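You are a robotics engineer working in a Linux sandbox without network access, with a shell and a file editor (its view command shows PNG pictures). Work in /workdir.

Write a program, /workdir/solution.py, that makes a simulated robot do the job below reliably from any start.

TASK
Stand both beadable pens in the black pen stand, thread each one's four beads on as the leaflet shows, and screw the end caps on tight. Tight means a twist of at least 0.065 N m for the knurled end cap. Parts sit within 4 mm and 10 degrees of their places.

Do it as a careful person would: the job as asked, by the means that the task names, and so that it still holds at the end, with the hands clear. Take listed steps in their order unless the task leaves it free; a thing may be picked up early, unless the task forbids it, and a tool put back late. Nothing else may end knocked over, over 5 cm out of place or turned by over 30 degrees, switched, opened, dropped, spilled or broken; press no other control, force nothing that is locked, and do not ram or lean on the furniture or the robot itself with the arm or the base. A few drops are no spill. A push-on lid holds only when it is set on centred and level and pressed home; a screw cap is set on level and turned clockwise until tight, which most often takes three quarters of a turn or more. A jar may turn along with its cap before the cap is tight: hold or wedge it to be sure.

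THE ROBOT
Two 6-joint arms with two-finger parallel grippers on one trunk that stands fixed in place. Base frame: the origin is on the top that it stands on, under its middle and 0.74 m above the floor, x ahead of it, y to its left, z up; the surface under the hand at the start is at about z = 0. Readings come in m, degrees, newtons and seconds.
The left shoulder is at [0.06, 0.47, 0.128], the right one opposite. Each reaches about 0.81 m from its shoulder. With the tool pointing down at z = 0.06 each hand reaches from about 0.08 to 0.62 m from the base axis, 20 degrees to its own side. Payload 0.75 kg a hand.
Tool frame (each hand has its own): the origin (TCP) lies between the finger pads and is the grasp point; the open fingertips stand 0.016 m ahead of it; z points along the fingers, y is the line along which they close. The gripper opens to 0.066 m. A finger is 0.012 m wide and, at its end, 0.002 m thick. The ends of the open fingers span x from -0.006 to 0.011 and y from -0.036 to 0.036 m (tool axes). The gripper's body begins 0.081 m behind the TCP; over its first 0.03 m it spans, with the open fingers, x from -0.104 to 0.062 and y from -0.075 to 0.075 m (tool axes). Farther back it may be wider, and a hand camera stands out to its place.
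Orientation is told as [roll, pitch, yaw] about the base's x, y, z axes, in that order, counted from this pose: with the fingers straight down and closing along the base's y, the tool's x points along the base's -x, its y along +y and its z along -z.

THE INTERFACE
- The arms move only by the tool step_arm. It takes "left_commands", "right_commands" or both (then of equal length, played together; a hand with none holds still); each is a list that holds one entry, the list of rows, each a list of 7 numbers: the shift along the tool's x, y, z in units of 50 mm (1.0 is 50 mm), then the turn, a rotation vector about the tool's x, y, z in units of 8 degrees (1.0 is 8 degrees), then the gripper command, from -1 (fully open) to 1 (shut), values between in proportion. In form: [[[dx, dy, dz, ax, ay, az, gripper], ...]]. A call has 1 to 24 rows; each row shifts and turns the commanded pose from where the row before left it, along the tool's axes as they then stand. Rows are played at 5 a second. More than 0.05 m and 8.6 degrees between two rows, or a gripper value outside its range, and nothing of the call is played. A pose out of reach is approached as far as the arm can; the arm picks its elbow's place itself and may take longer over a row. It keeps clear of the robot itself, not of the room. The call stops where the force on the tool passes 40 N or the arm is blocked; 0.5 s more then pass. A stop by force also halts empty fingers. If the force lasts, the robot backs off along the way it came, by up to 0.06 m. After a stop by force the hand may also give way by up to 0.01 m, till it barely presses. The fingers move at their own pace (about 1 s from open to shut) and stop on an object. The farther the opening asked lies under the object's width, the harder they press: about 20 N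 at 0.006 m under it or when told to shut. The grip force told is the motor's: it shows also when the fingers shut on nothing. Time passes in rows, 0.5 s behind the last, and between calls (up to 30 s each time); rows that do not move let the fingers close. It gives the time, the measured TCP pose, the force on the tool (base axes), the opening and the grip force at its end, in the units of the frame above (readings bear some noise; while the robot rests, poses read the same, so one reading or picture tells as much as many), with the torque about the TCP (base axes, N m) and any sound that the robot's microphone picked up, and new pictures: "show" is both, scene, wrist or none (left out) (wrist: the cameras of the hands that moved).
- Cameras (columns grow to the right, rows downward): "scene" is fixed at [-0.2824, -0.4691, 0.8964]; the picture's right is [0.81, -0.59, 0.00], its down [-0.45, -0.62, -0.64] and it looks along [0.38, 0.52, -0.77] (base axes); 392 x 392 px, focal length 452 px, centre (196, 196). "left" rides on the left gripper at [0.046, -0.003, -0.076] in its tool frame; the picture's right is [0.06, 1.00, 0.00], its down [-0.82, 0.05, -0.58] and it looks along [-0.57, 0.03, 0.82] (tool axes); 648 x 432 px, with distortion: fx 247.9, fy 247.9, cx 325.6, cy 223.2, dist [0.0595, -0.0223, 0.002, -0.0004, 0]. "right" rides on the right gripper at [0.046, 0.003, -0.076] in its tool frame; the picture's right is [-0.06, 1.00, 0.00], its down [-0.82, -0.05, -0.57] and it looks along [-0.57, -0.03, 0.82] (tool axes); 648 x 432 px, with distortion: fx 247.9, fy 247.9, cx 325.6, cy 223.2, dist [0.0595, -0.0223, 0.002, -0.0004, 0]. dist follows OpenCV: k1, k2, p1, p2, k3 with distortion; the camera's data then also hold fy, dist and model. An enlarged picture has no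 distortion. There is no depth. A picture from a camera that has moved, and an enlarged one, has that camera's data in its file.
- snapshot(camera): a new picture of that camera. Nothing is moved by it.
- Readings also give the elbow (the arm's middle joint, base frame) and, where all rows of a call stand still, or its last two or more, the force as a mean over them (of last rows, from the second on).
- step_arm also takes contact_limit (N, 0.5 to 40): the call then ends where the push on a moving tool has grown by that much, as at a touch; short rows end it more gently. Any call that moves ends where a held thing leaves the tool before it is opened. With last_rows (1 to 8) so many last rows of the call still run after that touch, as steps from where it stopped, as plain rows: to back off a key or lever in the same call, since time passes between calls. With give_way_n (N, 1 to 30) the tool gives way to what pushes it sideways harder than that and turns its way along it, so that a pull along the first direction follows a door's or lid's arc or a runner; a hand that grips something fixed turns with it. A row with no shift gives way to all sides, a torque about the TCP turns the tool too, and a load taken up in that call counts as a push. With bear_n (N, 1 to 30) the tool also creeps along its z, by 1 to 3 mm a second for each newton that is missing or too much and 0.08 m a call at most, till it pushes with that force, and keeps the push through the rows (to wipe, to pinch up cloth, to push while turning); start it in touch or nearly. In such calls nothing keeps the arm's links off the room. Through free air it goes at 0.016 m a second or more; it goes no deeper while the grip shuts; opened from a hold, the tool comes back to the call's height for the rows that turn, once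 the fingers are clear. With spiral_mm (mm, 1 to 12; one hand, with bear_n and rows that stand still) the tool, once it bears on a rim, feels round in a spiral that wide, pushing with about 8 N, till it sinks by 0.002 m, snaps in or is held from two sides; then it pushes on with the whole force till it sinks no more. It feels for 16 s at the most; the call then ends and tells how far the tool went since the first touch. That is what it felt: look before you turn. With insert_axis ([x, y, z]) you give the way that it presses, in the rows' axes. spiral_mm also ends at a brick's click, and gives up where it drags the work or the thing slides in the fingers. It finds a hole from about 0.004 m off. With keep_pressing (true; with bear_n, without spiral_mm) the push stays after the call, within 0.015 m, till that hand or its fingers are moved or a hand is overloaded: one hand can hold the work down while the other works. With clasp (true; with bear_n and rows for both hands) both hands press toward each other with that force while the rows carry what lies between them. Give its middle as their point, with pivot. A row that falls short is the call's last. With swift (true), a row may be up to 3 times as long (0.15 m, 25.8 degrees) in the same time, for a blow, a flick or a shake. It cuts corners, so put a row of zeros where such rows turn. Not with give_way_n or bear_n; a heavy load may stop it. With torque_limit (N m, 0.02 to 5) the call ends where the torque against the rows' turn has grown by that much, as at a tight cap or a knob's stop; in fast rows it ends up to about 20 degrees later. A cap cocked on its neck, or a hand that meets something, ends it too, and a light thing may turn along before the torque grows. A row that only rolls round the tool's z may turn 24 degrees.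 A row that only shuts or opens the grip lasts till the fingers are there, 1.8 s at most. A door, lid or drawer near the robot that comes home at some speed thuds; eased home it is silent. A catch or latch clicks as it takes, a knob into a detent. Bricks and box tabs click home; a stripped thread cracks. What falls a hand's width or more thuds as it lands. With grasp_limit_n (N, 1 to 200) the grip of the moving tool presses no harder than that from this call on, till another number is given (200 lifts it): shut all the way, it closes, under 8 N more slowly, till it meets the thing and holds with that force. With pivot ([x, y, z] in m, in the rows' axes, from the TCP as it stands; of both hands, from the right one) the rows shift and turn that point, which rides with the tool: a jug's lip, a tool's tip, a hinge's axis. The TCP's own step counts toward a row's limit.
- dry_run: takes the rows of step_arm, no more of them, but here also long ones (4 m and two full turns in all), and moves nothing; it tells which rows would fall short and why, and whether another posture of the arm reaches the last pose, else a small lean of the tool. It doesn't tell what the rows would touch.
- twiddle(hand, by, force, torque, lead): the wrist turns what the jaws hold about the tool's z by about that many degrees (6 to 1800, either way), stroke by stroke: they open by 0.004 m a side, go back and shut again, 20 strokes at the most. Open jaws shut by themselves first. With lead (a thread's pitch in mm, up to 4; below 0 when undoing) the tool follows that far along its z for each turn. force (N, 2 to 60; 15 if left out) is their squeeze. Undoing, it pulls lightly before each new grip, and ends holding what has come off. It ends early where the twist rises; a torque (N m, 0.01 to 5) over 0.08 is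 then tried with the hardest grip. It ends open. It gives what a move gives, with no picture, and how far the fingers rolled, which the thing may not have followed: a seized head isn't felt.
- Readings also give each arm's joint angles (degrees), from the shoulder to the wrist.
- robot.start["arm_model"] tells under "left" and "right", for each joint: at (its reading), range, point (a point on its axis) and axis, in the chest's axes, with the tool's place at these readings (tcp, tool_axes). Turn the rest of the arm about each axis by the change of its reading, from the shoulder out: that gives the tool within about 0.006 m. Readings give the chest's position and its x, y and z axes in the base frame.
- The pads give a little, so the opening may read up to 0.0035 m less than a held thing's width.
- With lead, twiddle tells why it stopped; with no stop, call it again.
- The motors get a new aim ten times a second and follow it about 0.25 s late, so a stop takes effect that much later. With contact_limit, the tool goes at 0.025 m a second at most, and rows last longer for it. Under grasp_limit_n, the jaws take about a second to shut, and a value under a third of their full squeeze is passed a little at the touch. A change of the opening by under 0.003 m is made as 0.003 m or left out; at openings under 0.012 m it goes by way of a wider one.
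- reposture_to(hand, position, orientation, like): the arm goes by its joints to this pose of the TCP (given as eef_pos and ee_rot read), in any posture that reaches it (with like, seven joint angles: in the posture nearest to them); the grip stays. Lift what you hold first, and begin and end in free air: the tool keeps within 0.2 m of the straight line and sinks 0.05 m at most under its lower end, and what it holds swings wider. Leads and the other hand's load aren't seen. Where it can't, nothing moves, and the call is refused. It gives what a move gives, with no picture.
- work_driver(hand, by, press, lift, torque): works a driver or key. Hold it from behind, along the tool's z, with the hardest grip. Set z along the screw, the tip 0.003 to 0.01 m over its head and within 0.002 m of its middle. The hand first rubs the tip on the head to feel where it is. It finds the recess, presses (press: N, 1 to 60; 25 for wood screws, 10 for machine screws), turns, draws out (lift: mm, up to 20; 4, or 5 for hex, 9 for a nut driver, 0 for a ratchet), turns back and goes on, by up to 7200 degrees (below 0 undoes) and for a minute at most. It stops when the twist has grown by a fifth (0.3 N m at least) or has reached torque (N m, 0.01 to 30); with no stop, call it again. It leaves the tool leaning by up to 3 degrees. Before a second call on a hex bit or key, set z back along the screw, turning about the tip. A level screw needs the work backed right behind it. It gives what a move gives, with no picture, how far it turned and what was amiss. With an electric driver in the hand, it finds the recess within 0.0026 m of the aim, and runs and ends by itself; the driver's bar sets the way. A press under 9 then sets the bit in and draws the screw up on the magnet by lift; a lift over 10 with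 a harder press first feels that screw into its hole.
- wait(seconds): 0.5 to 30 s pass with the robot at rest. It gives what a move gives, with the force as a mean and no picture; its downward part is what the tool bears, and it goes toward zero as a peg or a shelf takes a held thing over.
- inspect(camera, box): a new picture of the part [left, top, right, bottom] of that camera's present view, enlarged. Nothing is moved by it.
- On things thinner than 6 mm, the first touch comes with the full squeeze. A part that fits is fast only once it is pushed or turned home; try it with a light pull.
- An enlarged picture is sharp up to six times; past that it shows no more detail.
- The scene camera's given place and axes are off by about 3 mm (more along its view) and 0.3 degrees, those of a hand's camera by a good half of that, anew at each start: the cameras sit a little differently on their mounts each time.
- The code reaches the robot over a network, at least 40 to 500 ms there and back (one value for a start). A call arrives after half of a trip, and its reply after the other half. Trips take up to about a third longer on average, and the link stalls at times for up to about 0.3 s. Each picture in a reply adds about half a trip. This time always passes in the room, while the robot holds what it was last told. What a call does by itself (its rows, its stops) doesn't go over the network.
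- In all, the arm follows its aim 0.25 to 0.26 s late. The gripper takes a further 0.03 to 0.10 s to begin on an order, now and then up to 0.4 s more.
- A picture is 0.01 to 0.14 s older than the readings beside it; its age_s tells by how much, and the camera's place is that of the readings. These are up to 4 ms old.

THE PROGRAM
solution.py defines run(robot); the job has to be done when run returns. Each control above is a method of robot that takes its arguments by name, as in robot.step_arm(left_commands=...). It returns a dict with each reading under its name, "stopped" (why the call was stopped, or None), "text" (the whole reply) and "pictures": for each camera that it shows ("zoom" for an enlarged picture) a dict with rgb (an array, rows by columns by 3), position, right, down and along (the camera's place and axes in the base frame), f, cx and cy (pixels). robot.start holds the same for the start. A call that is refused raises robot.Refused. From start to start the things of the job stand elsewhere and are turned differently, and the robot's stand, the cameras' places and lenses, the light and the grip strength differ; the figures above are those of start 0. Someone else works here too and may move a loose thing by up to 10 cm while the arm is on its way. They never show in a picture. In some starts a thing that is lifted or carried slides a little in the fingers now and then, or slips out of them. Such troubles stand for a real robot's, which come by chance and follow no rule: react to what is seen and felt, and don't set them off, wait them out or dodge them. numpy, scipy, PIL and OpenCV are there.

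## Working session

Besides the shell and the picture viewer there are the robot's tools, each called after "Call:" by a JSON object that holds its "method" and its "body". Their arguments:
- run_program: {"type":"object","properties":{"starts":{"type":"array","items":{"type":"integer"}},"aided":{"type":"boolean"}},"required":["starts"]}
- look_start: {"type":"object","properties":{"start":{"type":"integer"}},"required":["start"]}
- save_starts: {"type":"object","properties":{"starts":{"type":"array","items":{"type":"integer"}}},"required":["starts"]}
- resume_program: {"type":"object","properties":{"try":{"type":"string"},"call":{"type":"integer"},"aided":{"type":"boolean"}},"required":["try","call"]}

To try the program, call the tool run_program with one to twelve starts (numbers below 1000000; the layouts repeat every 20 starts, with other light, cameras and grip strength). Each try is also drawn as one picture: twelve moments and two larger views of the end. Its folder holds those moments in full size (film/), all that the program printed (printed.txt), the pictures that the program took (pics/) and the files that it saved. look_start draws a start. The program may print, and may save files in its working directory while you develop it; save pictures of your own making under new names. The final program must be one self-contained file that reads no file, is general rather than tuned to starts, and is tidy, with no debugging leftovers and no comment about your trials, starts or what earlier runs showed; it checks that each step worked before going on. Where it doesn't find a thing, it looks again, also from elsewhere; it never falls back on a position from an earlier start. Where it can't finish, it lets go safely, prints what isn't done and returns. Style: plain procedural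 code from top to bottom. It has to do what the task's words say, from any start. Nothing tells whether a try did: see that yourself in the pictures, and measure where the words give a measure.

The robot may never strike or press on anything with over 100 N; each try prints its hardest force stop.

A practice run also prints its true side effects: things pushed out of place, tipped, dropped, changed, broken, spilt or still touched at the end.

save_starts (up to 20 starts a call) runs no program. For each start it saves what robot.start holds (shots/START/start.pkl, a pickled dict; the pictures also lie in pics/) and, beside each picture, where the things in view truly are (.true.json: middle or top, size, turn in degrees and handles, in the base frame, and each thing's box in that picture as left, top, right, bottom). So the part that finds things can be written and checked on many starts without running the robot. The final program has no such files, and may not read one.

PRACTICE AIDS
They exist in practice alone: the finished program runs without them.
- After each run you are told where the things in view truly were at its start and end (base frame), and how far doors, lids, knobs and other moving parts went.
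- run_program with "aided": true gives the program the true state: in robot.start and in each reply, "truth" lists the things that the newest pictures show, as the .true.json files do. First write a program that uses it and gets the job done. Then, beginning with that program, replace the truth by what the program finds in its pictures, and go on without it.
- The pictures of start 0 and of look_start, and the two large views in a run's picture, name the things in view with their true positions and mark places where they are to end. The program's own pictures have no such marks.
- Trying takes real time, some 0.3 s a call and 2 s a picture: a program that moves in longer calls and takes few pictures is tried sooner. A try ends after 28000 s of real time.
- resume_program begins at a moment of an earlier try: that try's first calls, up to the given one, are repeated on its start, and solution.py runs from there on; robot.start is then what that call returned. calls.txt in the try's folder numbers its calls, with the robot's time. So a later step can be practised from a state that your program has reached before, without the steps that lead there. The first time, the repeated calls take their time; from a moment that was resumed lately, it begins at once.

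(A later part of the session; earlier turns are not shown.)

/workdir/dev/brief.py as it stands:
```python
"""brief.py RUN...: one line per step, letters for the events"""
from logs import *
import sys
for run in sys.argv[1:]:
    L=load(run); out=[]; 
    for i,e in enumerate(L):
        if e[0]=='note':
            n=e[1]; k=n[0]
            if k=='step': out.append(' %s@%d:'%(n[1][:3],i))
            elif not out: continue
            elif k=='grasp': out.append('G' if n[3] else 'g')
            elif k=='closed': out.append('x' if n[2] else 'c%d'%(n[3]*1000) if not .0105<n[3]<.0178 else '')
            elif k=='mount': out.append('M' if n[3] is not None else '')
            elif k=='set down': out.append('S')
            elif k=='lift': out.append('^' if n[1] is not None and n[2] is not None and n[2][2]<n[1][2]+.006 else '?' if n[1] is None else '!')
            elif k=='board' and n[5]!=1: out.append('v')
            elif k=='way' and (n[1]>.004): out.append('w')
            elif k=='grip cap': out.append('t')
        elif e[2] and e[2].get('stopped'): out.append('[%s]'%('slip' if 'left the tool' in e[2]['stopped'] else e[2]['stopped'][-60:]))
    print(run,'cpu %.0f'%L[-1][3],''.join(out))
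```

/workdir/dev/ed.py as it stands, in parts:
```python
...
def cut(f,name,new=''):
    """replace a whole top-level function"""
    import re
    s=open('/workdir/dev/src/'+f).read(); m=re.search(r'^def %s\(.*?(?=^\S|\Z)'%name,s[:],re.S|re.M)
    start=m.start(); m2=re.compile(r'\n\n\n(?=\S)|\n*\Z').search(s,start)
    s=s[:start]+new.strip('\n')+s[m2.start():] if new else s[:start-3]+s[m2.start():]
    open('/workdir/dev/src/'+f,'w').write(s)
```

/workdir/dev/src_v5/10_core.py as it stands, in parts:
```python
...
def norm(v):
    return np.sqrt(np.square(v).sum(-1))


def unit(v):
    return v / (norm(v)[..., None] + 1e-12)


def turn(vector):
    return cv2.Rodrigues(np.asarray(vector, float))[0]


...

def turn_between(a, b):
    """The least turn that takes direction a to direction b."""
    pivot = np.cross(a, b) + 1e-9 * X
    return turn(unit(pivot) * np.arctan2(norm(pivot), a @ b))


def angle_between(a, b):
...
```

```bash
cd /workdir/dev; cat src/50_find.py
```

```text
# Finding things. Colours are given as their shares of red, green and blue.

COLOURS = [("red", 0.65, 0.17), ("green", 0.24, 0.5), ("blue", 0.18, 0.27), ("purple", 0.36, 0.2), ("yellow", 0.51, 0.38),
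           ("white", 0.34, 0.34), ("white", 0.42, 0.34), ("pink", 0.46, 0.245), ("teal", 0.17, 0.43)]
METALS = {("spacer", "yellow"): "gold", ("spacer", "white"): "silver", ("cap", "yellow"): "cap", ("cap", "white"): "cap"}
FORMS = {"red": "round", "green": "round", "blue": "round", "purple": "round", "yellow": "faceted", "white": "faceted",
         "gold": "spacer", "silver": "spacer", "cap": "cap"}
LEAST_MATCH = {"round": 52, "faceted": 75, "spacer": 52, "cap": 56}
HALF_HEIGHT = {"round": 8 * MM, "faceted": 7 * MM, "spacer": 4 * MM, "cap": 7 * MM}
BARREL, BARREL_TOP, ROD_TIP, PEN_POINT = 18 * MM, 33 * MM, 96 * MM, -40 * MM


def colour_shares(arm, rgb):
    balanced = (rgb + 1.0) / np.median(arm["greys"], 0)
    return balanced / balanced.sum(-1, keepdims=True)


def colour_index(arm, rgb):
    return norm(colour_shares(arm, rgb)[..., None, :] - np.array([[r, g, 1 - r - g] for _, r, g in COLOURS])).argmin(-1)


def colour_within(view, corners):
    """The name of the most vivid colour that shows on a convex solid; glare and holes are paler."""
    patch = patch_of(view, corners.mean(0))
    inside = np.zeros(patch["seen"].shape, np.uint8)
    blot(patch, inside, corners, 0)
    rgb = patch["rgb"][(inside > 0) & patch["seen"]]
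    if len(rgb) < 20:
        return None
    paleness = colour_shares(view["arm"], rgb + 9).min(1)
    return COLOURS[colour_index(view["arm"], rgb[paleness <= np.percentile(paleness, 15)].mean(0))][0]


def on_near_end(view, pose, form, radii):
    """The pixels of circles on the end of a part that faces the camera."""
    height = np.sign((view["camera"][0] - pose[0]) @ pose[1][:, 2]) * HALF_HEIGHT[form] / MM
    return project(view, spread(pose, np.array([ring(radius, height, 16) for radius in radii])))


def name_of(view, form, pose):
    """The name of the part of this form that shows at a pose; None if no such part has that colour."""
    colour = colour_within(view, spread(pose, 0.9 * SHAPES[form][0]["corners"]))
    name = METALS.get((form, colour), colour)
    return name if FORMS.get(name) == form else None


def stack_height(pen):
    return BARREL_TOP + sum(2 * HALF_HEIGHT[part["form"]] for part in pen["stack"])


def shape_of(thing):
    if thing["form"] != "pen":
        return SHAPES[thing["form"]]
    shape, height = SHAPES["pen"][:2], BARREL_TOP
    for part in thing["stack"]:
        body = lathe([(0.96 * r, h) for r, h in FACETED], (5.2,)) if part["form"] == "faceted" else SHAPES[part["form"]][0]
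        shape = shape + [lifted(body, height + HALF_HEIGHT[part["form"]])]
        height += 2 * HALF_HEIGHT[part["form"]]
    if height < ROD_TIP:
        shape = shape + [lathe([(2, height / MM), (2, 95), (1, 96)])]
    return shape + ([] if thing["sunk"] else PEN_FOOT)


def lowest(thing, R):
    """How far the thing, so turned, reaches below its origin."""
    return -min((part["corners"] @ R[2]).min() for part in shape_of(thing))


def settled(world, view, part, pose):
    """The pose moved along the line of sight to where the part rests on what is under it."""
    eye = view["camera"][0]
    point = pose[0]
    for _ in range(2):
        height = floor_under(world, point) + lowest(part, pose[1])
        point = eye + (pose[0] - eye) * (height - eye[2]) / (pose[0][2] - eye[2])
    return point, pose[1]


def roundness(image, seen):
    """How much a picture of the table, in cells of 1 mm, looks like the outline of a part round each cell."""
    ways, steps = edge_ways(image, 16) * seen, np.arange(-10, 11)
    offsets, support = steps + 1j * steps[:, None], []
    for quarter in range(4):
        radial = np.exp(2j * np.angle(offsets))
        arcs = radial * (np.abs(np.abs(offsets) - 7.5) < 2.5) * np.maximum((radial * 1j ** quarter).real, 0) ** 2
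        arcs /= np.abs(arcs).sum()
        support.append(cv2.filter2D(ways.real, -1, arcs.real) + cv2.filter2D(ways.imag, -1, arcs.imag))
    return cv2.GaussianBlur(np.sort(support, 0)[:2].mean(0) * seen, (0, 0), 1)


def past_boxes(view, boxes):
    """The view with these boxes marked as hiding."""
    hidden = view["hidden"].copy()
    for middle, R, half, rounding in boxes:
        corners = spread((middle, R), np.vstack([rectangle(2000, 2000, z) for z in (-1000, 1000)]) * half)
        if ((corners - view["camera"][0]) @ view["camera"][1][:, 2]).max() > 0.05:
            blot(view, hidden, corners, 0.8 * rounding)
    return {**view, "hidden": hidden}


def spots_in(world, view, centre):
    """The places round a centre, on the table or on top of the stand and the blocks, where a part may lie."""
    image, spots = cv2.GaussianBlur(view["rgb"].astype(np.float32), (0, 0), 0.7), []
    view = past_boxes(view, fixtures(world) + [box for pen in world["pens"] for box in boxes_of(pen)])
    for level, covered in ((0.011, past_boxes(view, floors(world)[3:])), (0.056, view)):
        grid = table_grid(centre, (0.44, 0.44), MM, level)
        pixels = project(view, grid)
        scores = roundness(sample(image, pixels), in_sight(covered, pixels))
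        peaks = (scores == cv2.dilate(scores, np.ones((15, 15)))) & (scores > 0.12)
        spots += [(score, spot) for score, spot in zip(scores[peaks], grid[peaks]) if abs(floor_under(world, spot) - level) < 0.02]
    return [spot for _, spot in sorted(spots, key=lambda spot: -spot[0])]


def forms_left(world):
    """The forms of the parts that are not on a pen yet."""
    placed = [part["name"] for pen in world["pens"] for part in pen["stack"] if part["name"] != "cap"]
    return sorted({form for name, form in FORMS.items() if name not in placed})


def axis_odds(form):
    """Parts mostly lie on an end, and never nearly so; caps lie on an end or on their side."""
    usual = (AXES[:, 2] > 0.999) | (AXES[:, 2] < 0.01) & (form == "cap")
    return np.where(usual, 8, -25 * ((AXES[:, 2] > np.cos(rad(20))) | (form == "cap")))


def weigh(view, point, forms):
    """For each form that has its colour at a point: how well it matches with each axis, and the poses of those."""
    patch, weighed = patch_of(view, point), {}
    for form in forms if patch["seen"].mean() > 0.6 else []:
        scores, poses = match_shape(patch, form, AXES)
        scores += axis_odds(form) - LEAST_MATCH[form]
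        if name_of(view, form, poses[scores.argmax()]):
            weighed[form] = scores, poses
    return weighed


def survey(robot, world, centre, lean):
    """Looks at the table round a centre, from the side that lean points to, and notes the parts that are new.
    Gives the view of the whole, or None."""
    arm = employ(robot, world, nearer_arm(world, centre))
    if not go_and_face(robot, world, arm, centre, 0.32, lambda way, q: 4 * norm(way - unit(Z + lean))):
        return None
    whole = look(robot, arm, centre, 0.16)
    follow_board(world, whole, centre, 0.16)
    for spot in spots_in(world, whole, centre)[:12]:
        if all(norm(part["pose"][0] - spot) > 13 * MM for part in world["parts"]):
            view = look(robot, arm, spot, 0.02)
            weighed = weigh(view, spot, forms_left(world))
            found = [(scores.max(), form, poses[scores.argmax()]) for form, (scores, poses) in weighed.items()]
            score, form, pose = max(found, key=lambda option: option[0], default=(-99, None, None))
            note("spot", spot, form and name_of(view, form, pose), score)
            if score > -8:
                part = {"name": name_of(view, form, pose), "form": form, "sure": False, "places": []}
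                world["parts"].append({**part, "pose": settled(world, view, part, pose)})
    return whole


def shows_hole(view, pose, form):
    middle, round_it = np.median(sample(view["rgb"], on_near_end(view, pose, form, (1.2, 4.6))), (1, 2))
    return middle < 0.55 * round_it


def examine(robot, world, part):
    """Looks at a part from near by, from as many sides as it takes to be sure of its name and its axis. Spacers and
    caps look alike, and of a cap an end has to show."""
    arm = employ(robot, world, nearer_arm(world, part["pose"][0]))
    totals, ways, mouth, misses = {}, [], np.zeros(3), 0

    def dislike(way, q):
        return 4 * (1 - abs(way @ part["pose"][1][:, 2])) + sum(3 * max(1 - norm(way - other) / 0.6, 0) for other in ways)

    while len(ways) < 6 and misses < 2 and go_and_face(robot, world, arm, part["pose"][0], 0.16, dislike):
        view = look(robot, arm, part["pose"][0], 0.02)
        ways.append(unit(view["camera"][0] - part["pose"][0]))
        weighed = weigh(view, part["pose"][0], [part["form"]] if part["places"] else forms_left(world))
        note("examine", part["name"], part["pose"], {n: s.max() for n, (s, p) in weighed.items()})
        if all(scores.max() < 0 for scores, _ in weighed.values()):
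            misses += 1
            continue
        totals = {form: scores + (totals[form] - axis_odds(form) if form in totals else 0) for form, (scores, _) in weighed.items()}
        form = max(totals, key=lambda form: totals[form].max())
        best = totals[form].argmax()
        point, R = fit([view], SHAPES[form], weighed[form][1][best], [2 * MM] * 3 + [0.03] * 3, 0.8 * MM)[0]
        name = name_of(view, form, (point, R))
        if not name:
            continue
        R = R if best else turn_between(R[:, 2], Z) @ R
        if abs(ways[-1] @ R[:, 2]) > 0.22:
            mouth += ways[-1] * (1 if shows_hole(view, (point, R), form) else -1)
        part.update(name=name, form=form, pose=(point, R @ DOWN if form == "cap" and mouth @ R[:, 2] > 0 else R))
        rivals = [totals[other] for other in totals if other != form] + [totals[form][np.abs(AXES @ AXES[best]) < np.cos(rad(30))]]
        wanted = min((6 - len(ways)) / 3, 1)
        plain = form in ("round", "faceted") or len(ways) > 1 and (form == "spacer" or abs(mouth @ R[:, 2]) > 0.2 + 0.25 * wanted)
        if plain and totals[form][best] - max(rival.max() for rival in rivals) > 10 * wanted:
            part["sure"] = True
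            follow_board(world, look(robot, arm), point)
            note("examined", part["name"], part["pose"], mouth @ R[:, 2])
            return
    forget(world, part)


def forget(world, part):
    world["parts"] = [other for other in world["parts"] if other is not part]


def search_points(world, near):
    """Places to survey, and from which side: round a point, on the boards, all over the table, then from other sides."""
    grid = [np.array([x, y, 0]) for x in (0.05, 0.2, 0.35) for y in np.arange(-0.45, 0.46, 0.18)]
    grid += [np.array([0.5, y, 0]) for y in (-0.45, -0.3, 0.3, 0.45)]
    boards = [board[0] + X * 0.02 for board in world["boards"].values()]
    points = [near * [1, 1, 0]] + [point for group in (boards, grid) for point in sorted(group, key=lambda point: norm(point - near))]
    leans = [-0.35 * X, 0.35 * Y, -0.35 * Y, 0.3 * X]
    return [(point, leans[(k + side) % 4]) for side, some in enumerate((points[:9], points, points)) for k, point in enumerate(some)]


def locate(robot, world, name, near):
    """The loose part of that name that is nearest to a point, after as much looking as it takes; or None."""
    for place in [None, *search_points(world, near)]:
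        if place:
            survey(robot, world, *place)
        alike = [part for part in world["parts"] if (part["form"] == "round") == (FORMS[name] == "round")]
        alike = [part for part in alike if part["name"] == name or part["form"] != "round"]
        for part in sorted(alike, key=lambda part: (part["name"] != name, norm(part["pose"][0] - near))):
            if not part["sure"]:
                examine(robot, world, part)
            if part["sure"] and part["name"] == name:
                return part
    return None


def sight_part(view, part, pose, least=0.9):
    """The part's exact pose near an expected one; None if it isn't there. In the fingers it may have turned, but it
    stays between them, and other colours show through its hole. A cap's mirroring side tells little about its axis."""
    axis, is_cap, held = pose[1][:, 2], part["form"] == "cap", part is view["arm"]["load"]
    axes = AXES[AXES[:, 2] > np.cos(rad(25 if held else 1))] @ turn_between(Z, axis).T
    scores, poses = match_shape(patch_of(view, pose[0]), part["form"], axes, view["tool"][1][:, 1] * held)
    guess = poses[(scores - (0.8 if is_cap else 0.1) * angle_between(axes, axis)).argmax()]
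    found, share, _ = fit([view], shape_of(part), guess, [2 * MM] * 3 + [rad(3.5 if held and not is_cap else 1)] * 3, 0.8 * MM)
    note("sight", part["name"], pose, found, scores.max(), share, name_of(view, part["form"], found))
    there = scores.max() / LEAST_MATCH[part["form"]] + share > least
    return found if there and (held or name_of(view, part["form"], found) == part["name"]) else None


def pen_points(pose, low=0.0, high=ROD_TIP):
    return spread(pose, np.outer([low, high], Z))


def sight_pen(views, pen, pose, lean):
    """The pen's exact pose near an expected one that may lean wrong by so many degrees, with the share of its edges
    that was found."""
    leans = [turn(rad([a, b, 0])) for a in range(-12, 13, 3) for b in range(-12, 13, 3) if np.hypot(a, b) <= lean]
    guesses = [holding(Z * BARREL, spread(pose, Z * BARREL), pose[1] @ R) for R in leans]
    found = seek(views, shape_of(pen), guesses, (7, 7, 2) if pen["sunk"] else (5, 5, 5), [1.5 * MM] * 3 + [rad(1.5 + lean / 6)] * 3)
    note("pen", pen["name"], len(views), shape_of(pen), *found, pose)
    return found


def sight_stand(world, views, guess):
    """Sets the stand's pose if it shows near a guess; tells whether it does."""
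    guesses = [compose(guess, level_pose(0, 0, 0, rad(yaw))) for yaw in np.arange(-4.5, 5, 1.5)]
    pose, share = seek(views, STAND, guesses, (7, 7, 0), [2 * MM, 2 * MM, MM, 0.003, 0.003, 0.02])
    note("stand", 0, share, pose)
    if share > 0.45:
        world["stand"] = level_pose(*pose[0][:2], 0, turn_of(pose[1])[2])
        for pen in world["pens"]:
            if pen["seated"]:
                pen["pose"] = seat_of(world, pen)
    return share > 0.45


def find_stand(world, views, centre, extent):
    guess, score = find_rectangle(views, (0.056, 0.14), 0.048, centre, extent, rad(np.arange(-60, 61, 3)))
    return score > 0.4 and sight_stand(world, views, guess)


def seat_of(world, pen):
    return compose(world["stand"], (np.array([0, pen["hole"], 0.048]), np.eye(3)))


def refind_stand(robot, world, arm):
    """Looks for the stand anew, from three sides."""
    centre, views = world["stand"][0] if world["stand"] else workplace(world), []
    for lean in (-0.3 * X, 0.3 * Y, -0.3 * Y):
        if go_and_face(robot, world, arm, centre + Z * 0.15, 0.22, lambda way, q: 4 * norm(way - unit(Z + lean))):
            views.append(past_load(look(robot, arm)))
    return bool(views) and find_stand(world, views, centre, (0.3, 0.3))


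def holes(world):
    """The poses of a pen that stands in one of the holes."""
    blocks = [compose(board, level_pose(0.058, 0, 0.05, 0)) for board in world["boards"].values()]
    return blocks + [seat_of(world, pen) for pen in world["pens"]]


def pen_views(robot, world, arm, middle, radius, count):
    """Slanting views of all that is within a radius of a point, each from another side."""
    views = []

    def dislike(way, q):
        return 4 * way[2] + sum(3 * max(1 - norm(way - unit(view["camera"][0] - middle)) / 0.9, 0) for view in views)

    while len(views) < count and go_and_face(robot, world, arm, middle, 0.12 + radius, dislike):
        views.append(past_load(look(robot, arm, middle, radius)))
    return views


def colour_mask(view, name):
    """1 where the view shows patches of that colour."""
    index = colour_index(view["arm"], cv2.GaussianBlur(view["rgb"].astype(np.float32), (0, 0), 1))
    mask = np.array([colour == name for colour, _, _ in COLOURS])[index] & (view["hidden"] == 0)
    return cv2.morphologyEx(mask.astype(np.uint8), cv2.MORPH_OPEN, np.ones((3, 3)))


def pen_guesses(world, views, pen, point):
    """The poses that a pen near a point may have, going by where the views show its colour: in a hole, or either way
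    along that streak. Each comes with whether it is in a hole."""
    cells = (np.mgrid[-22:23, -22:23, :35].reshape(3, -1).T * 3 * MM + point * [1, 1, 0]).reshape(45, -1, 3)
    masks = [cv2.dilate(colour_mask(view, pen["name"]), np.ones((5, 5))) for view in views]
    votes = sum(sample(mask, project(view, cells)) for view, mask in zip(views, masks))
    counts = [np.sum(votes >= least) for least in (3, 2)]
    if not views or counts[1] < 40:
        return []
    cells = cells[votes >= (3 if counts[0] >= 40 else 2)]
    cells = cells[norm(cells - np.median(cells, 0)) < 0.05]
    middle = cells.mean(0)
    axis = np.linalg.svd(cells - middle, full_matrices=False)[2][0]
    guesses = [(hole, True) for hole in holes(world) if norm(spread(hole, Z * BARREL) - middle) < 0.02]
    for way in [axis, -axis] + [Z] * bool(middle[2] > 0.05):
        top = np.percentile((cells - middle) @ way, 99)
        guesses.append(((middle + way * (top - BARREL_TOP), turn_between(Z, way)), False))
    return guesses


def examine_pen(robot, world, arm, pen, point):
    """Looks for the pen round a point, from three sides, and sets its pose; tells whether it is there."""
    hole = min(holes(world), key=lambda hole: norm((hole[0] - point)[:2]))
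    pen["pose"] = hole if norm((hole[0] - point)[:2]) < 0.035 else level_pose(*point[:2], floor_under(world, point), 0)
    views = pen_views(robot, world, employ(robot, world, arm), spread(pen["pose"], Z * 0.035), 0.1, 3)
    pen.update(pose=None, seated=False, sure=False)
    for guess, sunk in pen_guesses(world, views, pen, point):
        pen["sunk"] = sunk
        pose, share = sight_pen(views, pen, guess, 0 if sunk else 12)
        if share > 0.45 and not sunk:
            pose, share = max((fit(views, shape_of(pen), compose(pose, level_pose(0, 0, 0, roll)), [MM] * 3 + [0.05] * 3, 1.2 * MM)[:2]
                               for roll in rad(np.arange(0, 90, 10))), key=lambda option: option[1])
        note("found pen", pen["name"], guess, pose, share, sunk)
        if share > 0.55:
            pen.update(pose=pose, sure=True, seated=sunk and norm(pose[0] - seat_of(world, pen)[0]) < 0.01)
            body = stacked(boxes_of(pen))
            world["parts"] = [part for part in world["parts"] if gaps(np.r_[part["pose"][0], 0][None], body).min() > 0]
            break
    return pen["sure"]


def pen_spots(world, view, pen):
    """The places on the table where a view shows patches that have the pen's colour and about its size."""
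    mask = colour_mask(past_boxes(view, fixtures(world)), pen["name"])
    _, _, sizes, middles = cv2.connectedComponentsWithStats(cv2.morphologyEx(mask, cv2.MORPH_CLOSE, np.ones((11, 11))))
    eye, R = view["camera"]
    rays = np.c_[(middles[1:] - view["centre"]) / view["f"], np.ones(len(middles) - 1)] @ R.T
    spots = eye + rays * (0.02 - eye[2]) / np.minimum(rays[:, 2:], -0.1)
    areas = sizes[1:, 4] * (norm(spots - eye) / view["f"] / MM) ** 2
    return [spots[k] for k in np.argsort(-areas) if 90 < areas[k] < 1600][:2]


def locate_pen(robot, world, pen, near):
    """The pen, after as much looking as it takes; or None."""
    if pen["sure"] or examine_pen(robot, world, nearer_arm(world, near), pen, near):
        return pen
    for place in search_points(world, near):
        view = survey(robot, world, *place)
        for spot in pen_spots(world, view, pen) if view else []:
            if examine_pen(robot, world, nearer_arm(world, spot), pen, spot):
                return pen
    return None
```

```bash
cd /workdir/dev; cat src/70_mount.py src/75_screw.py src/80_run.py harness.py
```

```text
# Putting the pens into the stand, and the beads and caps onto the pens

ROD_VIEWS = np.array([[-30, -30, 33], [-30, 30, 33], [0, 0, 33]]) * MM


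def can_mount(thing, in_hand):
    lean, skew = lean_and_skew(in_hand)
    return abs(lean) < 55 if thing["form"] == "pen" else -16 < lean < 51 and skew < 12


def over_rod(pen, point, R, offset):
    """The tool's pose that has a point of it at an offset from the rod's tip, counted in the tool's level axes."""
    return holding(point, spread(pen["pose"], Z * ROD_TIP) + offset @ [unit(np.cross(Z, R[:, 1])), R[:, 1], Z], R)


def release_height(part, pen):
    """How high on the pen the part's middle is when the fingers leave it."""
    if part["form"] == "cap":
        return ROD_TIP + MM
    return max(stack_height(pen) + HALF_HEIGHT[part["form"]] + 3 * MM, ROD_TIP - 0.014)


def choose_mounting(world, arm, thing, in_hand, pen):
    """How awkward it is to put a thing, so held, in its place, and the tool's rotation for that."""
    if not can_mount(thing, in_hand):
        return np.inf, None
    lean = lean_and_skew(in_hand)[0]
    R = tool_turn(0, lean)
    R = turn_between(R @ in_hand[1][:, 2], Z) @ R
    boxes, balls, options = obstacles(world, pen), hand_balls(0.03), []
    if thing["form"] == "pen":
        seat = seat_of(world, pen)
        for quarter in range(4):
            pose = compose((seat[0], seat[1] @ turn(Z * quarter * np.pi / 2)), inverse(in_hand))
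            options.append([shifted(pose, Z * height) for height in (0.1, 0.05, 0)])
    else:
        for yaw in YAWS:
            offsets = [*ROD_VIEWS, Z * (release_height(thing, pen) - ROD_TIP)]
            options.append([over_rod(pen, in_hand[0], turn(Z * rad(yaw)) @ R, offset) for offset in offsets])
    best = np.inf, None
    for poses in options:
        q = joints_for(arm, poses[-1])
        cost = (lean / 45) ** 2 + 0.2 * (q[5] ** 2 + q[3] ** 2) + 5 * norm((poses[-1][0] - arm["base"][0])[:2]) ** 2 - 0.6
        cost = max(cost, 0) + 0.5 * setbacks(thing, arm, poses[0][1])
        if cost + strain(arm, q) < best[0]:
            best = min(best, (cost + trouble(arm, poses, balls, boxes), poses[0][1]), key=lambda option: option[0])
    return best


def lower(robot, arm, point, R, targets):
    """Takes a point of the tool exactly over the first target, and then down through the others, for as long as
    nothing holds it up. Tells whether it got to the last."""
    if slide(robot, arm, holding(point, targets[0] + Z * 4 * MM, R)):
        return False
    for number, target in enumerate(targets):
        error = trim(robot, arm, point, target, 2.5 * MM if number else 0.7 * MM, 1.6 * MM)
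        note("lower", error, None, arm["width"], arm["reply"][arm["name"] + "_force"])
        if norm(error) > 3.2 * MM or not holds(arm):
            return False
    return True


def insert_pen(robot, world, arm, pen, R):
    """Stands the held pen in its hole; tells whether it sits there."""
    point = spread(pen["in_hand"], Z * PEN_POINT)
    if travel(robot, world, arm, holding(point, seat_of(world, pen)[0] + Z * 0.025, R)) or not sight_load(robot, arm):
        return False
    view = past_load(look(robot, arm, spread(world["stand"], STAND[0]["corners"]), 0.01))
    if not sight_stand(world, [view], world["stand"]):
        refind_stand(robot, world, arm)
        return False
    seat, point = seat_of(world, pen), spread(pen["in_hand"], Z * PEN_POINT)
    R = min((seat[1] @ turn(Z * k * np.pi / 2) @ pen["in_hand"][1].T for k in range(4)), key=lambda other: norm(turn_of(other @ R.T)))
    if lower(robot, arm, point, R, [seat[0] + Z * depth * MM for depth in (4, -7, -13, -19)]):
        slide(robot, arm, holding(point, seat[0] - Z * 0.033, R), 0.008)
    held = compose(tool_pose(arm), pen["in_hand"])
    if not holds(arm) or held[0][2] > seat[0][2] + 0.032:
        rise(robot, arm, tool_pose(arm)[0][2] + 0.02)
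        return False
    pen["pose"] = held
    set_opening(robot, arm, 0.017)
    take_readings(arm, robot.wait(seconds=0.5))
    withdraw(robot, arm, pen, 0.032)
    return examine_pen(robot, world, arm, pen, seat[0]) and pen["seated"]


def on_pen(robot, world, arm, part, pen):
    """Whether the part shows on top of the pen's stack, from where the hand is or else from the side."""
    pose = spread(pen["pose"], Z * (stack_height(pen) + HALF_HEIGHT[part["form"]])), pen["pose"][1]
    if sight_part(look(robot, arm, pose[0], 0.02), part, pose, 1.3):
        return True
    return any(sight_part(view, part, pose, 1.3) for view in pen_views(robot, world, arm, pose[0], 0.05, 3))


def thread_part(robot, world, arm, pen, R):
    """Takes the held bead or cap down over the pen's rod and lets it go; tells whether it did."""
    part, views = arm["load"], []
    for offset in ROD_VIEWS:
        goal = over_rod(pen, part["in_hand"][0], R, offset)
        if (slide(robot, arm, goal) if views else travel(robot, world, arm, goal)) or not holds(arm):
            return False
        views.append(past_load(look(robot, arm, pen_points(pen["pose"], stack_height(pen) - 0.015), 0.016)))
    pose, share = sight_pen(views, pen, pen["pose"], 0)
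    if share < 0.33:
        refind_stand(robot, world, arm)
        return False
    pen["pose"] = pose
    if not sight_load(robot, arm) or angle_between(R @ part["in_hand"][1][:, 2], Z) > 7:
        return False
    half, last = HALF_HEIGHT[part["form"]], release_height(part, pen)
    mouth = spread(part["in_hand"], -Z * half)
    heights = [ROD_TIP + depth * MM for depth in (3.5, -3.5, -11) if ROD_TIP + depth * MM > last - half + 2 * MM] + [last - half]
    threaded = lower(robot, arm, mouth, R, [spread(pose, Z * height) for height in heights])
    if threaded:
        set_opening(robot, arm, 0.03)
    rise(robot, arm, spread(pose, Z * ROD_TIP)[2] + 0.037)
    return threaded


# Screwing the caps tight. The fingers come from above and the wrist alone rolls. Twists are counted beyond the
# wrist's own friction.

CAP_HOLD = Z * 13 * MM
STROKES = 9


def roll(robot, arm, degrees):
    """Rolls the wrist clockwise; gives the twist that it then bears, or None if it was stopped."""
    steps = np.linspace(0, rad(degrees), int(abs(degrees) / 13) + 2)[1:]
    stopped = play(robot, arm, [arm["aim"] + np.eye(6)[5] * step for step in steps])
    return None if stopped else arm["reply"][arm["name"] + "_moment"][2]


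def stroke_over(world, arm, pen, point):
    """The postures of the longest roll that the arm can make with its fingers round a point."""
    q, boxes, runs = joints_for(arm, holding(CAP_HOLD, point, DOWN)), obstacles(world, pen), [[]]
    for angle in range(-156, 145, 12):
        rolled = np.r_[q[:5], rad(angle)]
        if strain(arm, rolled) < np.inf and clearance(arm, rolled, hand_balls(0.03), boxes) > 5 * MM:
            runs[-1].append(rolled)
        else:
            runs.append([])
    return max(runs, key=len)


def turn_cap(robot, arm, point, first, last, friction):
    """Turns the cap at a point, in strokes between two angles of the wrist, till the twist has risen well over the
    0.065 N m that are asked for; tells whether it has. Single readings are too rough for that."""
    twists = [0.0] * 5
    for _ in range(STROKES):
        set_opening(robot, arm, 0.024)
        roll(robot, arm, first - deg(arm["aim"][5]))
        if norm(trim(robot, arm, CAP_HOLD, point, MM, 1.3 * MM)) > 3.5 * MM:
            return False
        set_opening(robot, arm, 0.0, grasp_limit_n=200)
        note("grip cap", arm["width"], point - spread(tool_pose(arm), CAP_HOLD))
        while 11 * MM < arm["width"] < 14 * MM and deg(arm["aim"][5]) < last:
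            twist = roll(robot, arm, 8 if max(twists[-1], np.mean(twists[-3:]) + 0.01) > 0.05 else 24)
            note("twist", deg(arm["q"][5]), twist, friction)
            if twist is None:
                break
            twists.append(twist - friction)
            if np.mean(twists[-2:]) > 0.125 or np.mean(twists[-5:]) > 0.085:
                return True
        if not 11 * MM < arm["width"] < 14 * MM:
            return False
    return False


def tighten(robot, world, pen):
    """Screws down the cap that is on the pen and takes the hand off it; tells whether it is tight."""
    cap = pen["stack"][-1]
    for _ in range(4):
        pose = spread(pen["pose"], Z * (stack_height(pen) - HALF_HEIGHT["cap"] + MM)), pen["pose"][1]
        strokes = [(arm, stroke_over(world, arm, pen, pose[0])) for arm in world["arms"]]
        arm, stroke = max(strokes, key=lambda option: len(option[1]) - 5 * option[0]["parked"])
        if len(stroke) < 6:
            return False
        set_opening(robot, employ(robot, world, arm), 0.03)
        if travel(robot, world, arm, shifted(pose_at(arm, stroke[len(stroke) // 2]), Z * 0.035)):
            continue
        found = sight_thing(robot, arm, cap, pose)
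        if not found:
            refind_stand(robot, world, arm)
            continue
        ray = found[0] - compose(tool_pose(arm), arm["camera"])[0]
        point = found[0] + 0.5 * ray * (pose[0] - found[0])[2] / ray[2]
        first, last = deg(stroke[0][5]), deg(stroke[-1][5])
        twists = [roll(robot, arm, 4) for _ in range(8)]
        if None in twists:
            continue
        roll(robot, arm, first - deg(arm["aim"][5]))
        slide(robot, arm, holding(CAP_HOLD, point + Z * 6 * MM, tool_pose(arm)[1]))
        tight = turn_cap(robot, arm, point, first, last, np.mean(twists))
        set_opening(robot, arm, 0.03)
        rise(robot, arm, point[2] + 0.05)
        if tight and sight_thing(robot, arm, cap, found):
            return True
    return False


# The job, in the leaflet's order

PENS = [("pink", 0.04), ("teal", -0.04)]
STEPS = [("blue", "teal"), ("purple", "pink"), ("yellow", "teal"), ("gold", "pink"), ("silver", "teal"), ("white", "pink"),
         ("green", "teal"), ("red", "pink"), ("cap", "teal"), ("cap", "pink")]
ATTEMPTS = 12


def mount(robot, world, name, pen):
    """Finds the pen or part of that name and puts it in its place, with whatever that takes; tells whether it did."""
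    near, history = seat_of(world, pen)[0], {"failures": [], "places": [], "snags": []}
    for _ in range(ATTEMPTS):
        thing = locate_pen(robot, world, pen, near) if name == pen["name"] else locate(robot, world, name, near)
        if not thing or thing.get("seated"):
            return bool(thing)
        near = thing["pose"][0]
        thing.update(history, sure=False)
        cost, choice = choose_grasp(world, thing, pen)
        note("grasp", thing["name"], cost, choice and (choice[0]["name"], *choice[1:]))
        if not choice:
            continue
        arm, pose, opening = choice
        if not pick(robot, world, thing, arm, pose, opening):
            if len(thing["snags"]) > 3:
                return False
            thing["failures"].append((arm["name"], pose[1]))
            survey(robot, world, near * [1, 1, 0], -0.35 * X)
            continue
        for _ in range(4):
            R = choose_mounting(world, arm, thing, thing["in_hand"], pen)[1] if holds(arm) else None
            note("mount", name, arm["name"], R, holds(arm))
            if R is None or (insert_pen if thing is pen else thread_part)(robot, world, arm, pen, R):
                break
            thing["failures"].append((arm["name"], R))
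        if holds(arm) and not set_down(robot, world, arm, pen) and holds(arm):
            return False
        near = (tool_pose(arm) if arm["load"] else thing["pose"] or seat_of(world, pen))[0]
        if arm["load"]:
            note("lost", name, near)
            forget(world, thing)
            arm["load"] = None
            set_opening(robot, arm, 0.03)
            take_readings(arm, robot.wait(seconds=1))
            if thing is pen:
                rise(robot, arm, 0.19)
            if thing is not pen and norm((near - pen["pose"][0])[:2]) < 0.06 and on_pen(robot, world, arm, thing, pen):
                pen["stack"].append(thing)
                return True
    return False


def note_pens(world, views):
    """Notes a pen in each board's block; the one that shows the more pink is the pink one."""
    def pinkness(hole):
        colours = [colour_within(view, spread(hole, np.vstack([ring(4, 10, 8), ring(4, 26, 8)]))) for view in views]
        return colours.count("pink") - colours.count("teal")

    for (name, hole), pose in zip(PENS, sorted(holes(world), key=pinkness, reverse=True)):
        world["pens"].append({"name": name, "form": "pen", "pose": pose, "hole": hole, "stack": [], "sunk": True,
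                              "seated": False, "sure": True})


def do_job(robot, world):
    """Gives what is not done, or None."""
    views = calibrate(robot, world)
    if not views:
        return "the boards or the leaflet were not found, so nothing was done"
    note_pens(world, views)
    if not find_stand(world, views, workplace(world), (0.2, 0.2)) and not refind_stand(robot, world, world["arms"][1]):
        return "the pen stand was not found, so nothing was done"
    for board in list(world["boards"].values())[::-1]:
        survey(robot, world, board[0], -0.35 * X)
    pens, loose = {pen["name"]: pen for pen in world["pens"]}, []
    for name, colour in [(name, name) for name in pens] + STEPS:
        note("step", name, colour)
        if not mount(robot, world, name, pens[colour]):
            return f"the job stopped at the step '{name}' for the {colour} pen"
        if name == "cap" and not tighten(robot, world, pens[colour]):
            loose.append(colour)
    return f"the cap of the {' and '.join(loose)} pen is not tight" if loose else None


def leave_off(robot, world, arm):
    """Takes the arm clear of the work; what it still holds it leaves on the table there."""
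    park(robot, world, arm)
    if arm["parked"] and holds(arm):
        point, R = compose(tool_pose(arm), arm["load"]["in_hand"])
        slide(robot, arm, shifted(tool_pose(arm), Z * (lowest(arm["load"], R) + 3 * MM - point[2])))
        withdraw(robot, arm, arm["load"], 0.032)


def run(robot):
    world = {"arms": [new_arm(robot, name) for name in ("left", "right")], "boards": {}, "stand": None, "leaflet": None,
             "pens": [], "parts": [], "sightings": []}
    note("world", world)
    try:
        for arm in world["arms"]:
            fix_aim(robot, arm)
            drive(robot, arm, [raised(arm, arm["q"], 0.32)])
        undone = do_job(robot, world)
    except robot.Refused as refusal:
        undone = f"the robot refused a call ({refusal}), and the job stopped there"
    for arm in world["arms"]:
        leave_off(robot, world, arm)
    print(f"Not done: {undone}." if undone else "Both pens are beaded and their caps are tight.")


# ---- development harness ----
import pickle as _pickle, time as _time, copy as _copy
_LOG = []
_W = {}
def _strip(r):
    r = dict(r)
    if 'pictures' in r: r['pictures'] = {k: {a: b for a, b in c.items() if a != 'rgb'} | {'sum': int(c['rgb'][::7, ::7].sum())} for k, c in r['pictures'].items()}
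    return r
class _Logged:
    def __init__(s, robot): s._r = robot; s.start = robot.start; s.Refused = robot.Refused; s.last = robot.start; s.truth = {}; _LOG.append(('start', {}, _strip(robot.start), 0.0))
    def __getattr__(s, name):
        def call(**kw):
            r = getattr(s._r, name)(**kw); s.last = r
            _LOG.append((name, kw, _strip(r), _time.process_time())); return r
        return call
def _snapshot():
    w = dict(_W['world'], sightings=[])
    return _pickle.dumps(w)
def note(*a):
    if a[0] == 'world': _W['world'] = a[1]; return
    if a[0] in ('step', 'mount', 'lost'): _LOG.append(('state', _snapshot(), None, _time.process_time()))
    _LOG.append(('note', _copy.deepcopy(a), None, _time.process_time()))
_run = run
def run(robot):
    np.set_printoptions(precision=2, suppress=True, linewidth=200)
    cv2.setNumThreads(1)
    try: _run(_Logged(robot))
    finally:
        if _W: _LOG.append(('state', _snapshot(), None, _time.process_time()))
        _pickle.dump(_LOG, open('log.pkl', 'wb'))
```

```bash
cd /workdir/dev; python3 show.py 039_start1006 1235 1900 -,trim,spot | head -70 | cut -c1-260
```

```text
1235 c612 t764 step cap pink
1236 c612 t764    way 3 4
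1239 c614 t769    way 3 4
1242 c616 t772 board left moved (-1.4 1.0 0.2) turned [ 0.5  0.2 -0.4] share 0.98 score 0.74
1267 c628 t772    way 3 4
1270 c630 t776 examine cap (254.1 74.7 7.1) {'cap': 26}
1271 c630 t776    way 3 4
1274 c632 t779 examine cap (255.2 73.2 10.2) {'cap': 25}
1276 c633 t779 board left moved (0.3 -0.1 1.1) turned [ 0.4 -0.4 -0.2] share 0.99 score 1.00
1277 c633 t779 examined cap (255.7 73.6 10.6) t180/az90 hole 1.80
1278 c633 t779 grasp cap cost 7.94 left (259.8 80.6 18.6) yaw60 p30 open 32
1280 c634 t783    way 3 4
1286 c639 t793 sight cap moved (-0.3 1.6 -2.4) t180/az90->t89/az169 score 14 share 0.26 cap
1288 c640 t794    way 3 4
1292 c643 t798 board left moved (0.8 0.4 0.3) turned [0.2 0.6 0.2] share 1.00 score 0.48
1313 c653 t798    way 3 4
1317 c656 t804 examine cap (255.7 73.6 10.6) {'cap': 29}
1318 c656 t804    way 3 4
1323 c660 t808 examine cap (256.1 74.9 11.1) {'cap': 21}
1324 c660 t808    way 3 4
1327 c662 t811 examine cap (257.2 76.5 9.5) {'cap': 27}
1329 c663 t811 board left moved (0.7 -0.7 0.7) turned [0.7 0.2 0.2] share 0.85 score 1.00
1330 c663 t811 examined cap (254.9 75.0 10.4) t180/az90 hole 0.74
1331 c663 t811 grasp cap cost 8.11 left (256.9 77.1 21.4) yaw-135 p-30 open 32
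1333 c664 t815    way 3 4
1337 c667 t820 sight cap moved (1.7 1.7 -2.9) t180/az90->t106/az-37 score 10 share 0.23 cap
1339 c668 t821    way 3 4
1343 c671 t826 board left moved (-0.4 1.3 -0.0) turned [ 0.4  0.7 -0.1] share 1.00 score 0.48
1360 c679 t826    way 3 4
1364 c682 t831 examine cap (254.9 75.0 10.4) {'cap': 26}
1365 c682 t831    way 3 4
1370 c686 t837 examine cap (256.1 75.1 11.1) {'cap': 11}
1371 c686 t837    way 3 4
1374 c688 t840 examine cap (255.0 74.7 10.0) {'cap': 33}
1376 c689 t840 board left moved (-1.0 -1.9 1.2) turned [ 0.2  0.  -0.2] share 1.00 score 1.00
1377 c689 t840 examined cap (255.6 73.9 10.5) t180/az90 hole 0.67
1378 c689 t840 grasp cap cost 8.88 left (256.4 76.7 23.0) yaw-105 p-30 open 32
1380 c690 t848    way 3 4
1383 c692 t850 sight cap moved (0.1 0.2 -2.5) t180/az90->t100/az-131 score 8 share 0.20 cap
1385 c693 t852    way 3 4
1388 c695 t856 board left moved (0.7 1.7 0.2) turned [0.3 0.6 0.2] share 1.00 score 0.48
1407 c704 t856    way 3 4
1411 c707 t861 examine cap (255.6 73.9 10.5) {'cap': 25}
1412 c707 t861    way 3 4
1417 c711 t867 examine cap (256.2 74.9 10.8) {'cap': 11}
1418 c711 t867    way 3 4
1421 c713 t870 examine cap (255.4 74.9 9.9) {'cap': 28}
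1423 c714 t870 board left moved (-0.8 -1.7 0.9) turned [ 0.2 -0.  -0.2] share 1.00 score 1.00
1424 c714 t870 examined cap (255.5 73.9 9.9) t180/az90 hole 0.66
1425 c714 t870 grasp cap cost 8.94 left (259.6 80.9 17.9) yaw60 p30 open 32
1427 c715 t878    way 3 4
1433 c720 t888 sight cap moved (1.6 3.2 -2.4) t180/az90->t101/az-128 score 21 share 0.44 cap
1435 c721 t889    way 3 4
1439 c724 t893 board left moved (1.0 1.4 0.2) turned [0.3 0.6 0.1] share 1.00 score 0.49
1456 c732 t893    way 3 4
1460 c735 t898 examine cap (255.5 73.9 9.9) {'cap': 29}
1461 c735 t898    way 3 4
1466 c739 t904 examine cap (256.2 75.0 10.8) {'cap': 22}
1467 c739 t904    way 3 4
1470 c741 t907 examine cap (255.6 74.7 10.1) {'cap': 27}
1472 c742 t907 board left moved (-1.2 -1.7 1.1) turned [ 0.2 -0.  -0.1] share 1.00 score 1.00
1473 c742 t907 examined cap (255.6 73.6 10.6) t180/az90 hole 0.68
1474 c742 t907 grasp cap cost 9.11 left (257.7 75.7 21.6) yaw-135 p-30 open 32
1476 c743 t917    way 3 4
1479 c745 t918 sight cap moved (1.7 1.2 0.8) t180/az90->t101/az-127 score 19 share 0.43 cap
1481 c746 t919    way 3 4
1485 c749 t925 board left moved (0.9 1.5 0.3) turned [0.2 0.6 0.2] share 1.00 score 0.47
1506 c759 t925    way 3 4
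1510 c762 t930 examine cap (255.6 73.6 10.6) {'cap': 26}
1511 c762 t930    way 3 4Exception ignored on flushing sys.stdout:
BrokenPipeError: [Errno 32] Broken pipe
```

```bash
cd /workdir/dev; cat > /tmp/e.py <<'E'
from ed import *
cut('10_core.py','turn_between','''def turn_between(a, b):
    """The least turn that takes direction a to direction b."""
    pivot = np.cross(a, b)
    angle = np.arctan2(norm(pivot), a @ b)
    return turn(unit(pivot if norm(pivot) > 1e-6 else np.cross(a, np.eye(3)[np.abs(a).argmin()])) * angle)
''')
E
PYTHONPATH=. python3 /tmp/e.py; sed -n 20,36p src/10_core.py; cat lib.py; cat resume.py; python3 brief.py 039_start1008 | cut -c1-900; ls ../ ; ls ../tries 2>/dev/null | tail -3
```

```text
def turn(vector):
    return cv2.Rodrigues(np.asarray(vector, float))[0]


def turn_of(R):
    return Rotation.from_matrix(R).as_rotvec()


def turn_between(a, b):
    """The least turn that takes direction a to direction b."""
    pivot = np.cross(a, b)
    angle = np.arctan2(norm(pivot), a @ b)
    return turn(unit(pivot if norm(pivot) > 1e-6 else np.cross(a, np.eye(3)[np.abs(a).argmin()])) * angle)


import glob, types, sys
from logs import *
src = ''.join(open(f).read() for f in sorted(glob.glob('/workdir/dev/src/*.py')))
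open('/workdir/tmp/built.py', 'w').write(src)
exec(compile(src, '/workdir/tmp/built.py', 'exec'), globals())
def arms_of(L):
    robot = types.SimpleNamespace(start=L[0][2])
    return {n: new_arm(robot, n) for n in ('left', 'right')}
def views_of(L, arms=None):
    """(index, last note, arm, picture entry) for each inspect, with the arms' readings kept up to date"""
    arms = arms or arms_of(L); tag = None
    for i, e in enumerate(L):
        if e[0] == 'note': tag = e[1]
        elif 'left_eef_pos' in e[2]:
            for a in arms.values(): take_readings(a, e[2])
        elif e[0] == 'inspect': yield i, tag, arms[e[1]['camera']], e[2]
def getview(arm, r): return view_of(arm, filled(r)['pictures']['zoom'])
def overlay(view, shape=None, pose=None, im=None, colour=(0, 255, 0), step=6, mask=False):
    im = (255 * (view['rgb'] / 255.) ** .8).astype(np.uint8) if im is None else im
    if mask: im[cv2.morphologyEx(view['hidden'], cv2.MORPH_GRADIENT, np.ones((2, 2))) > 0] = (255, 0, 255)
    if shape:
        for u in edges_of(view, shape, pose, step)[1]:
            if np.abs(u).max() < 2000: cv2.circle(im, tuple(np.round(u * 16).astype(int)), 12, colour, -1, cv2.LINE_AA, 4)
    return im
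"""resume.py RUN INDEX EXP: builds a solution.py that goes on after log entry INDEX (from the last snapshot, arms brought up to date) with EXP's resumed(robot, world, last_note)"""
from lib import *
import sys, base64, zlib, glob, re
run_,index,exp=sys.argv[1],int(sys.argv[2]),sys.argv[3]
L=load(run_)
k=max(i for i,e in enumerate(L) if e[0]=='state' and i<=index)
world=pickle.loads(L[k][1])
for e in L[k:index+1]:
    if e[2] and 'left_eef_pos' in e[2]:
        for arm in world['arms']:
            rows=e[1].get(arm['name']+'_commands')
            if rows:
                take_readings(arm,e[2]); pose=pose_at(arm['drawn'],arm['aim'])
                for r in rows[0]: pose=compose(pose,(np.array(r[:3])*0.05,turn(rad(8*np.array(r[3:6])))))
                arm['aim']=arm['q'] if e[2]['stopped'] else joints_for(arm['drawn'],pose); arm['grip']=r[6]
total=sum(1 for l in open('/workdir/runs/'+run_+'/calls.txt') if re.match(r'\d+ ',l))
calls=total-sum(1 for e in L[index+1:] if e[2])
start=dict(L[0][2]); start.pop('truth',None)
blob=base64.b64encode(zlib.compress(pickle.dumps((pickle.dumps(world),start,L[k+1][1])))).decode()
src=''.join(open(f).read() for f in sorted(glob.glob('src/*.py')))
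src+='\n\n'+open(exp).read()+'''

def run(robot):
    import base64, zlib, pickle
    state, start, last = pickle.loads(zlib.decompress(base64.b64decode("%s")))
    for c in start["pictures"].values(): c["rgb"] = np.zeros((432, 648, 3), np.uint8)
    robot.start = start
    _LOG[0] = ("start", {}, _strip(start), 0.0)
    world = pickle.loads(state)
    note("world", world)
    note("step", "resumed")
    resumed(robot, world, last)
'''%blob+open('harness.py').read()
open('../solution.py','w').write(src)
print('resume try',run_,'call',calls,L[k+1][1][:3],[e[2]['clock'] for e in L[:index+1] if e[2] and 'clock' in e[2]][-1])
039_start1008 cpu 147  pin@129:GM tea@204:GM blu@287:GM[slip]vvvvvvvvvvvvvvvvvvggggggggggg
dev
pics
runs
shots
solution.py
start0
tmp
```

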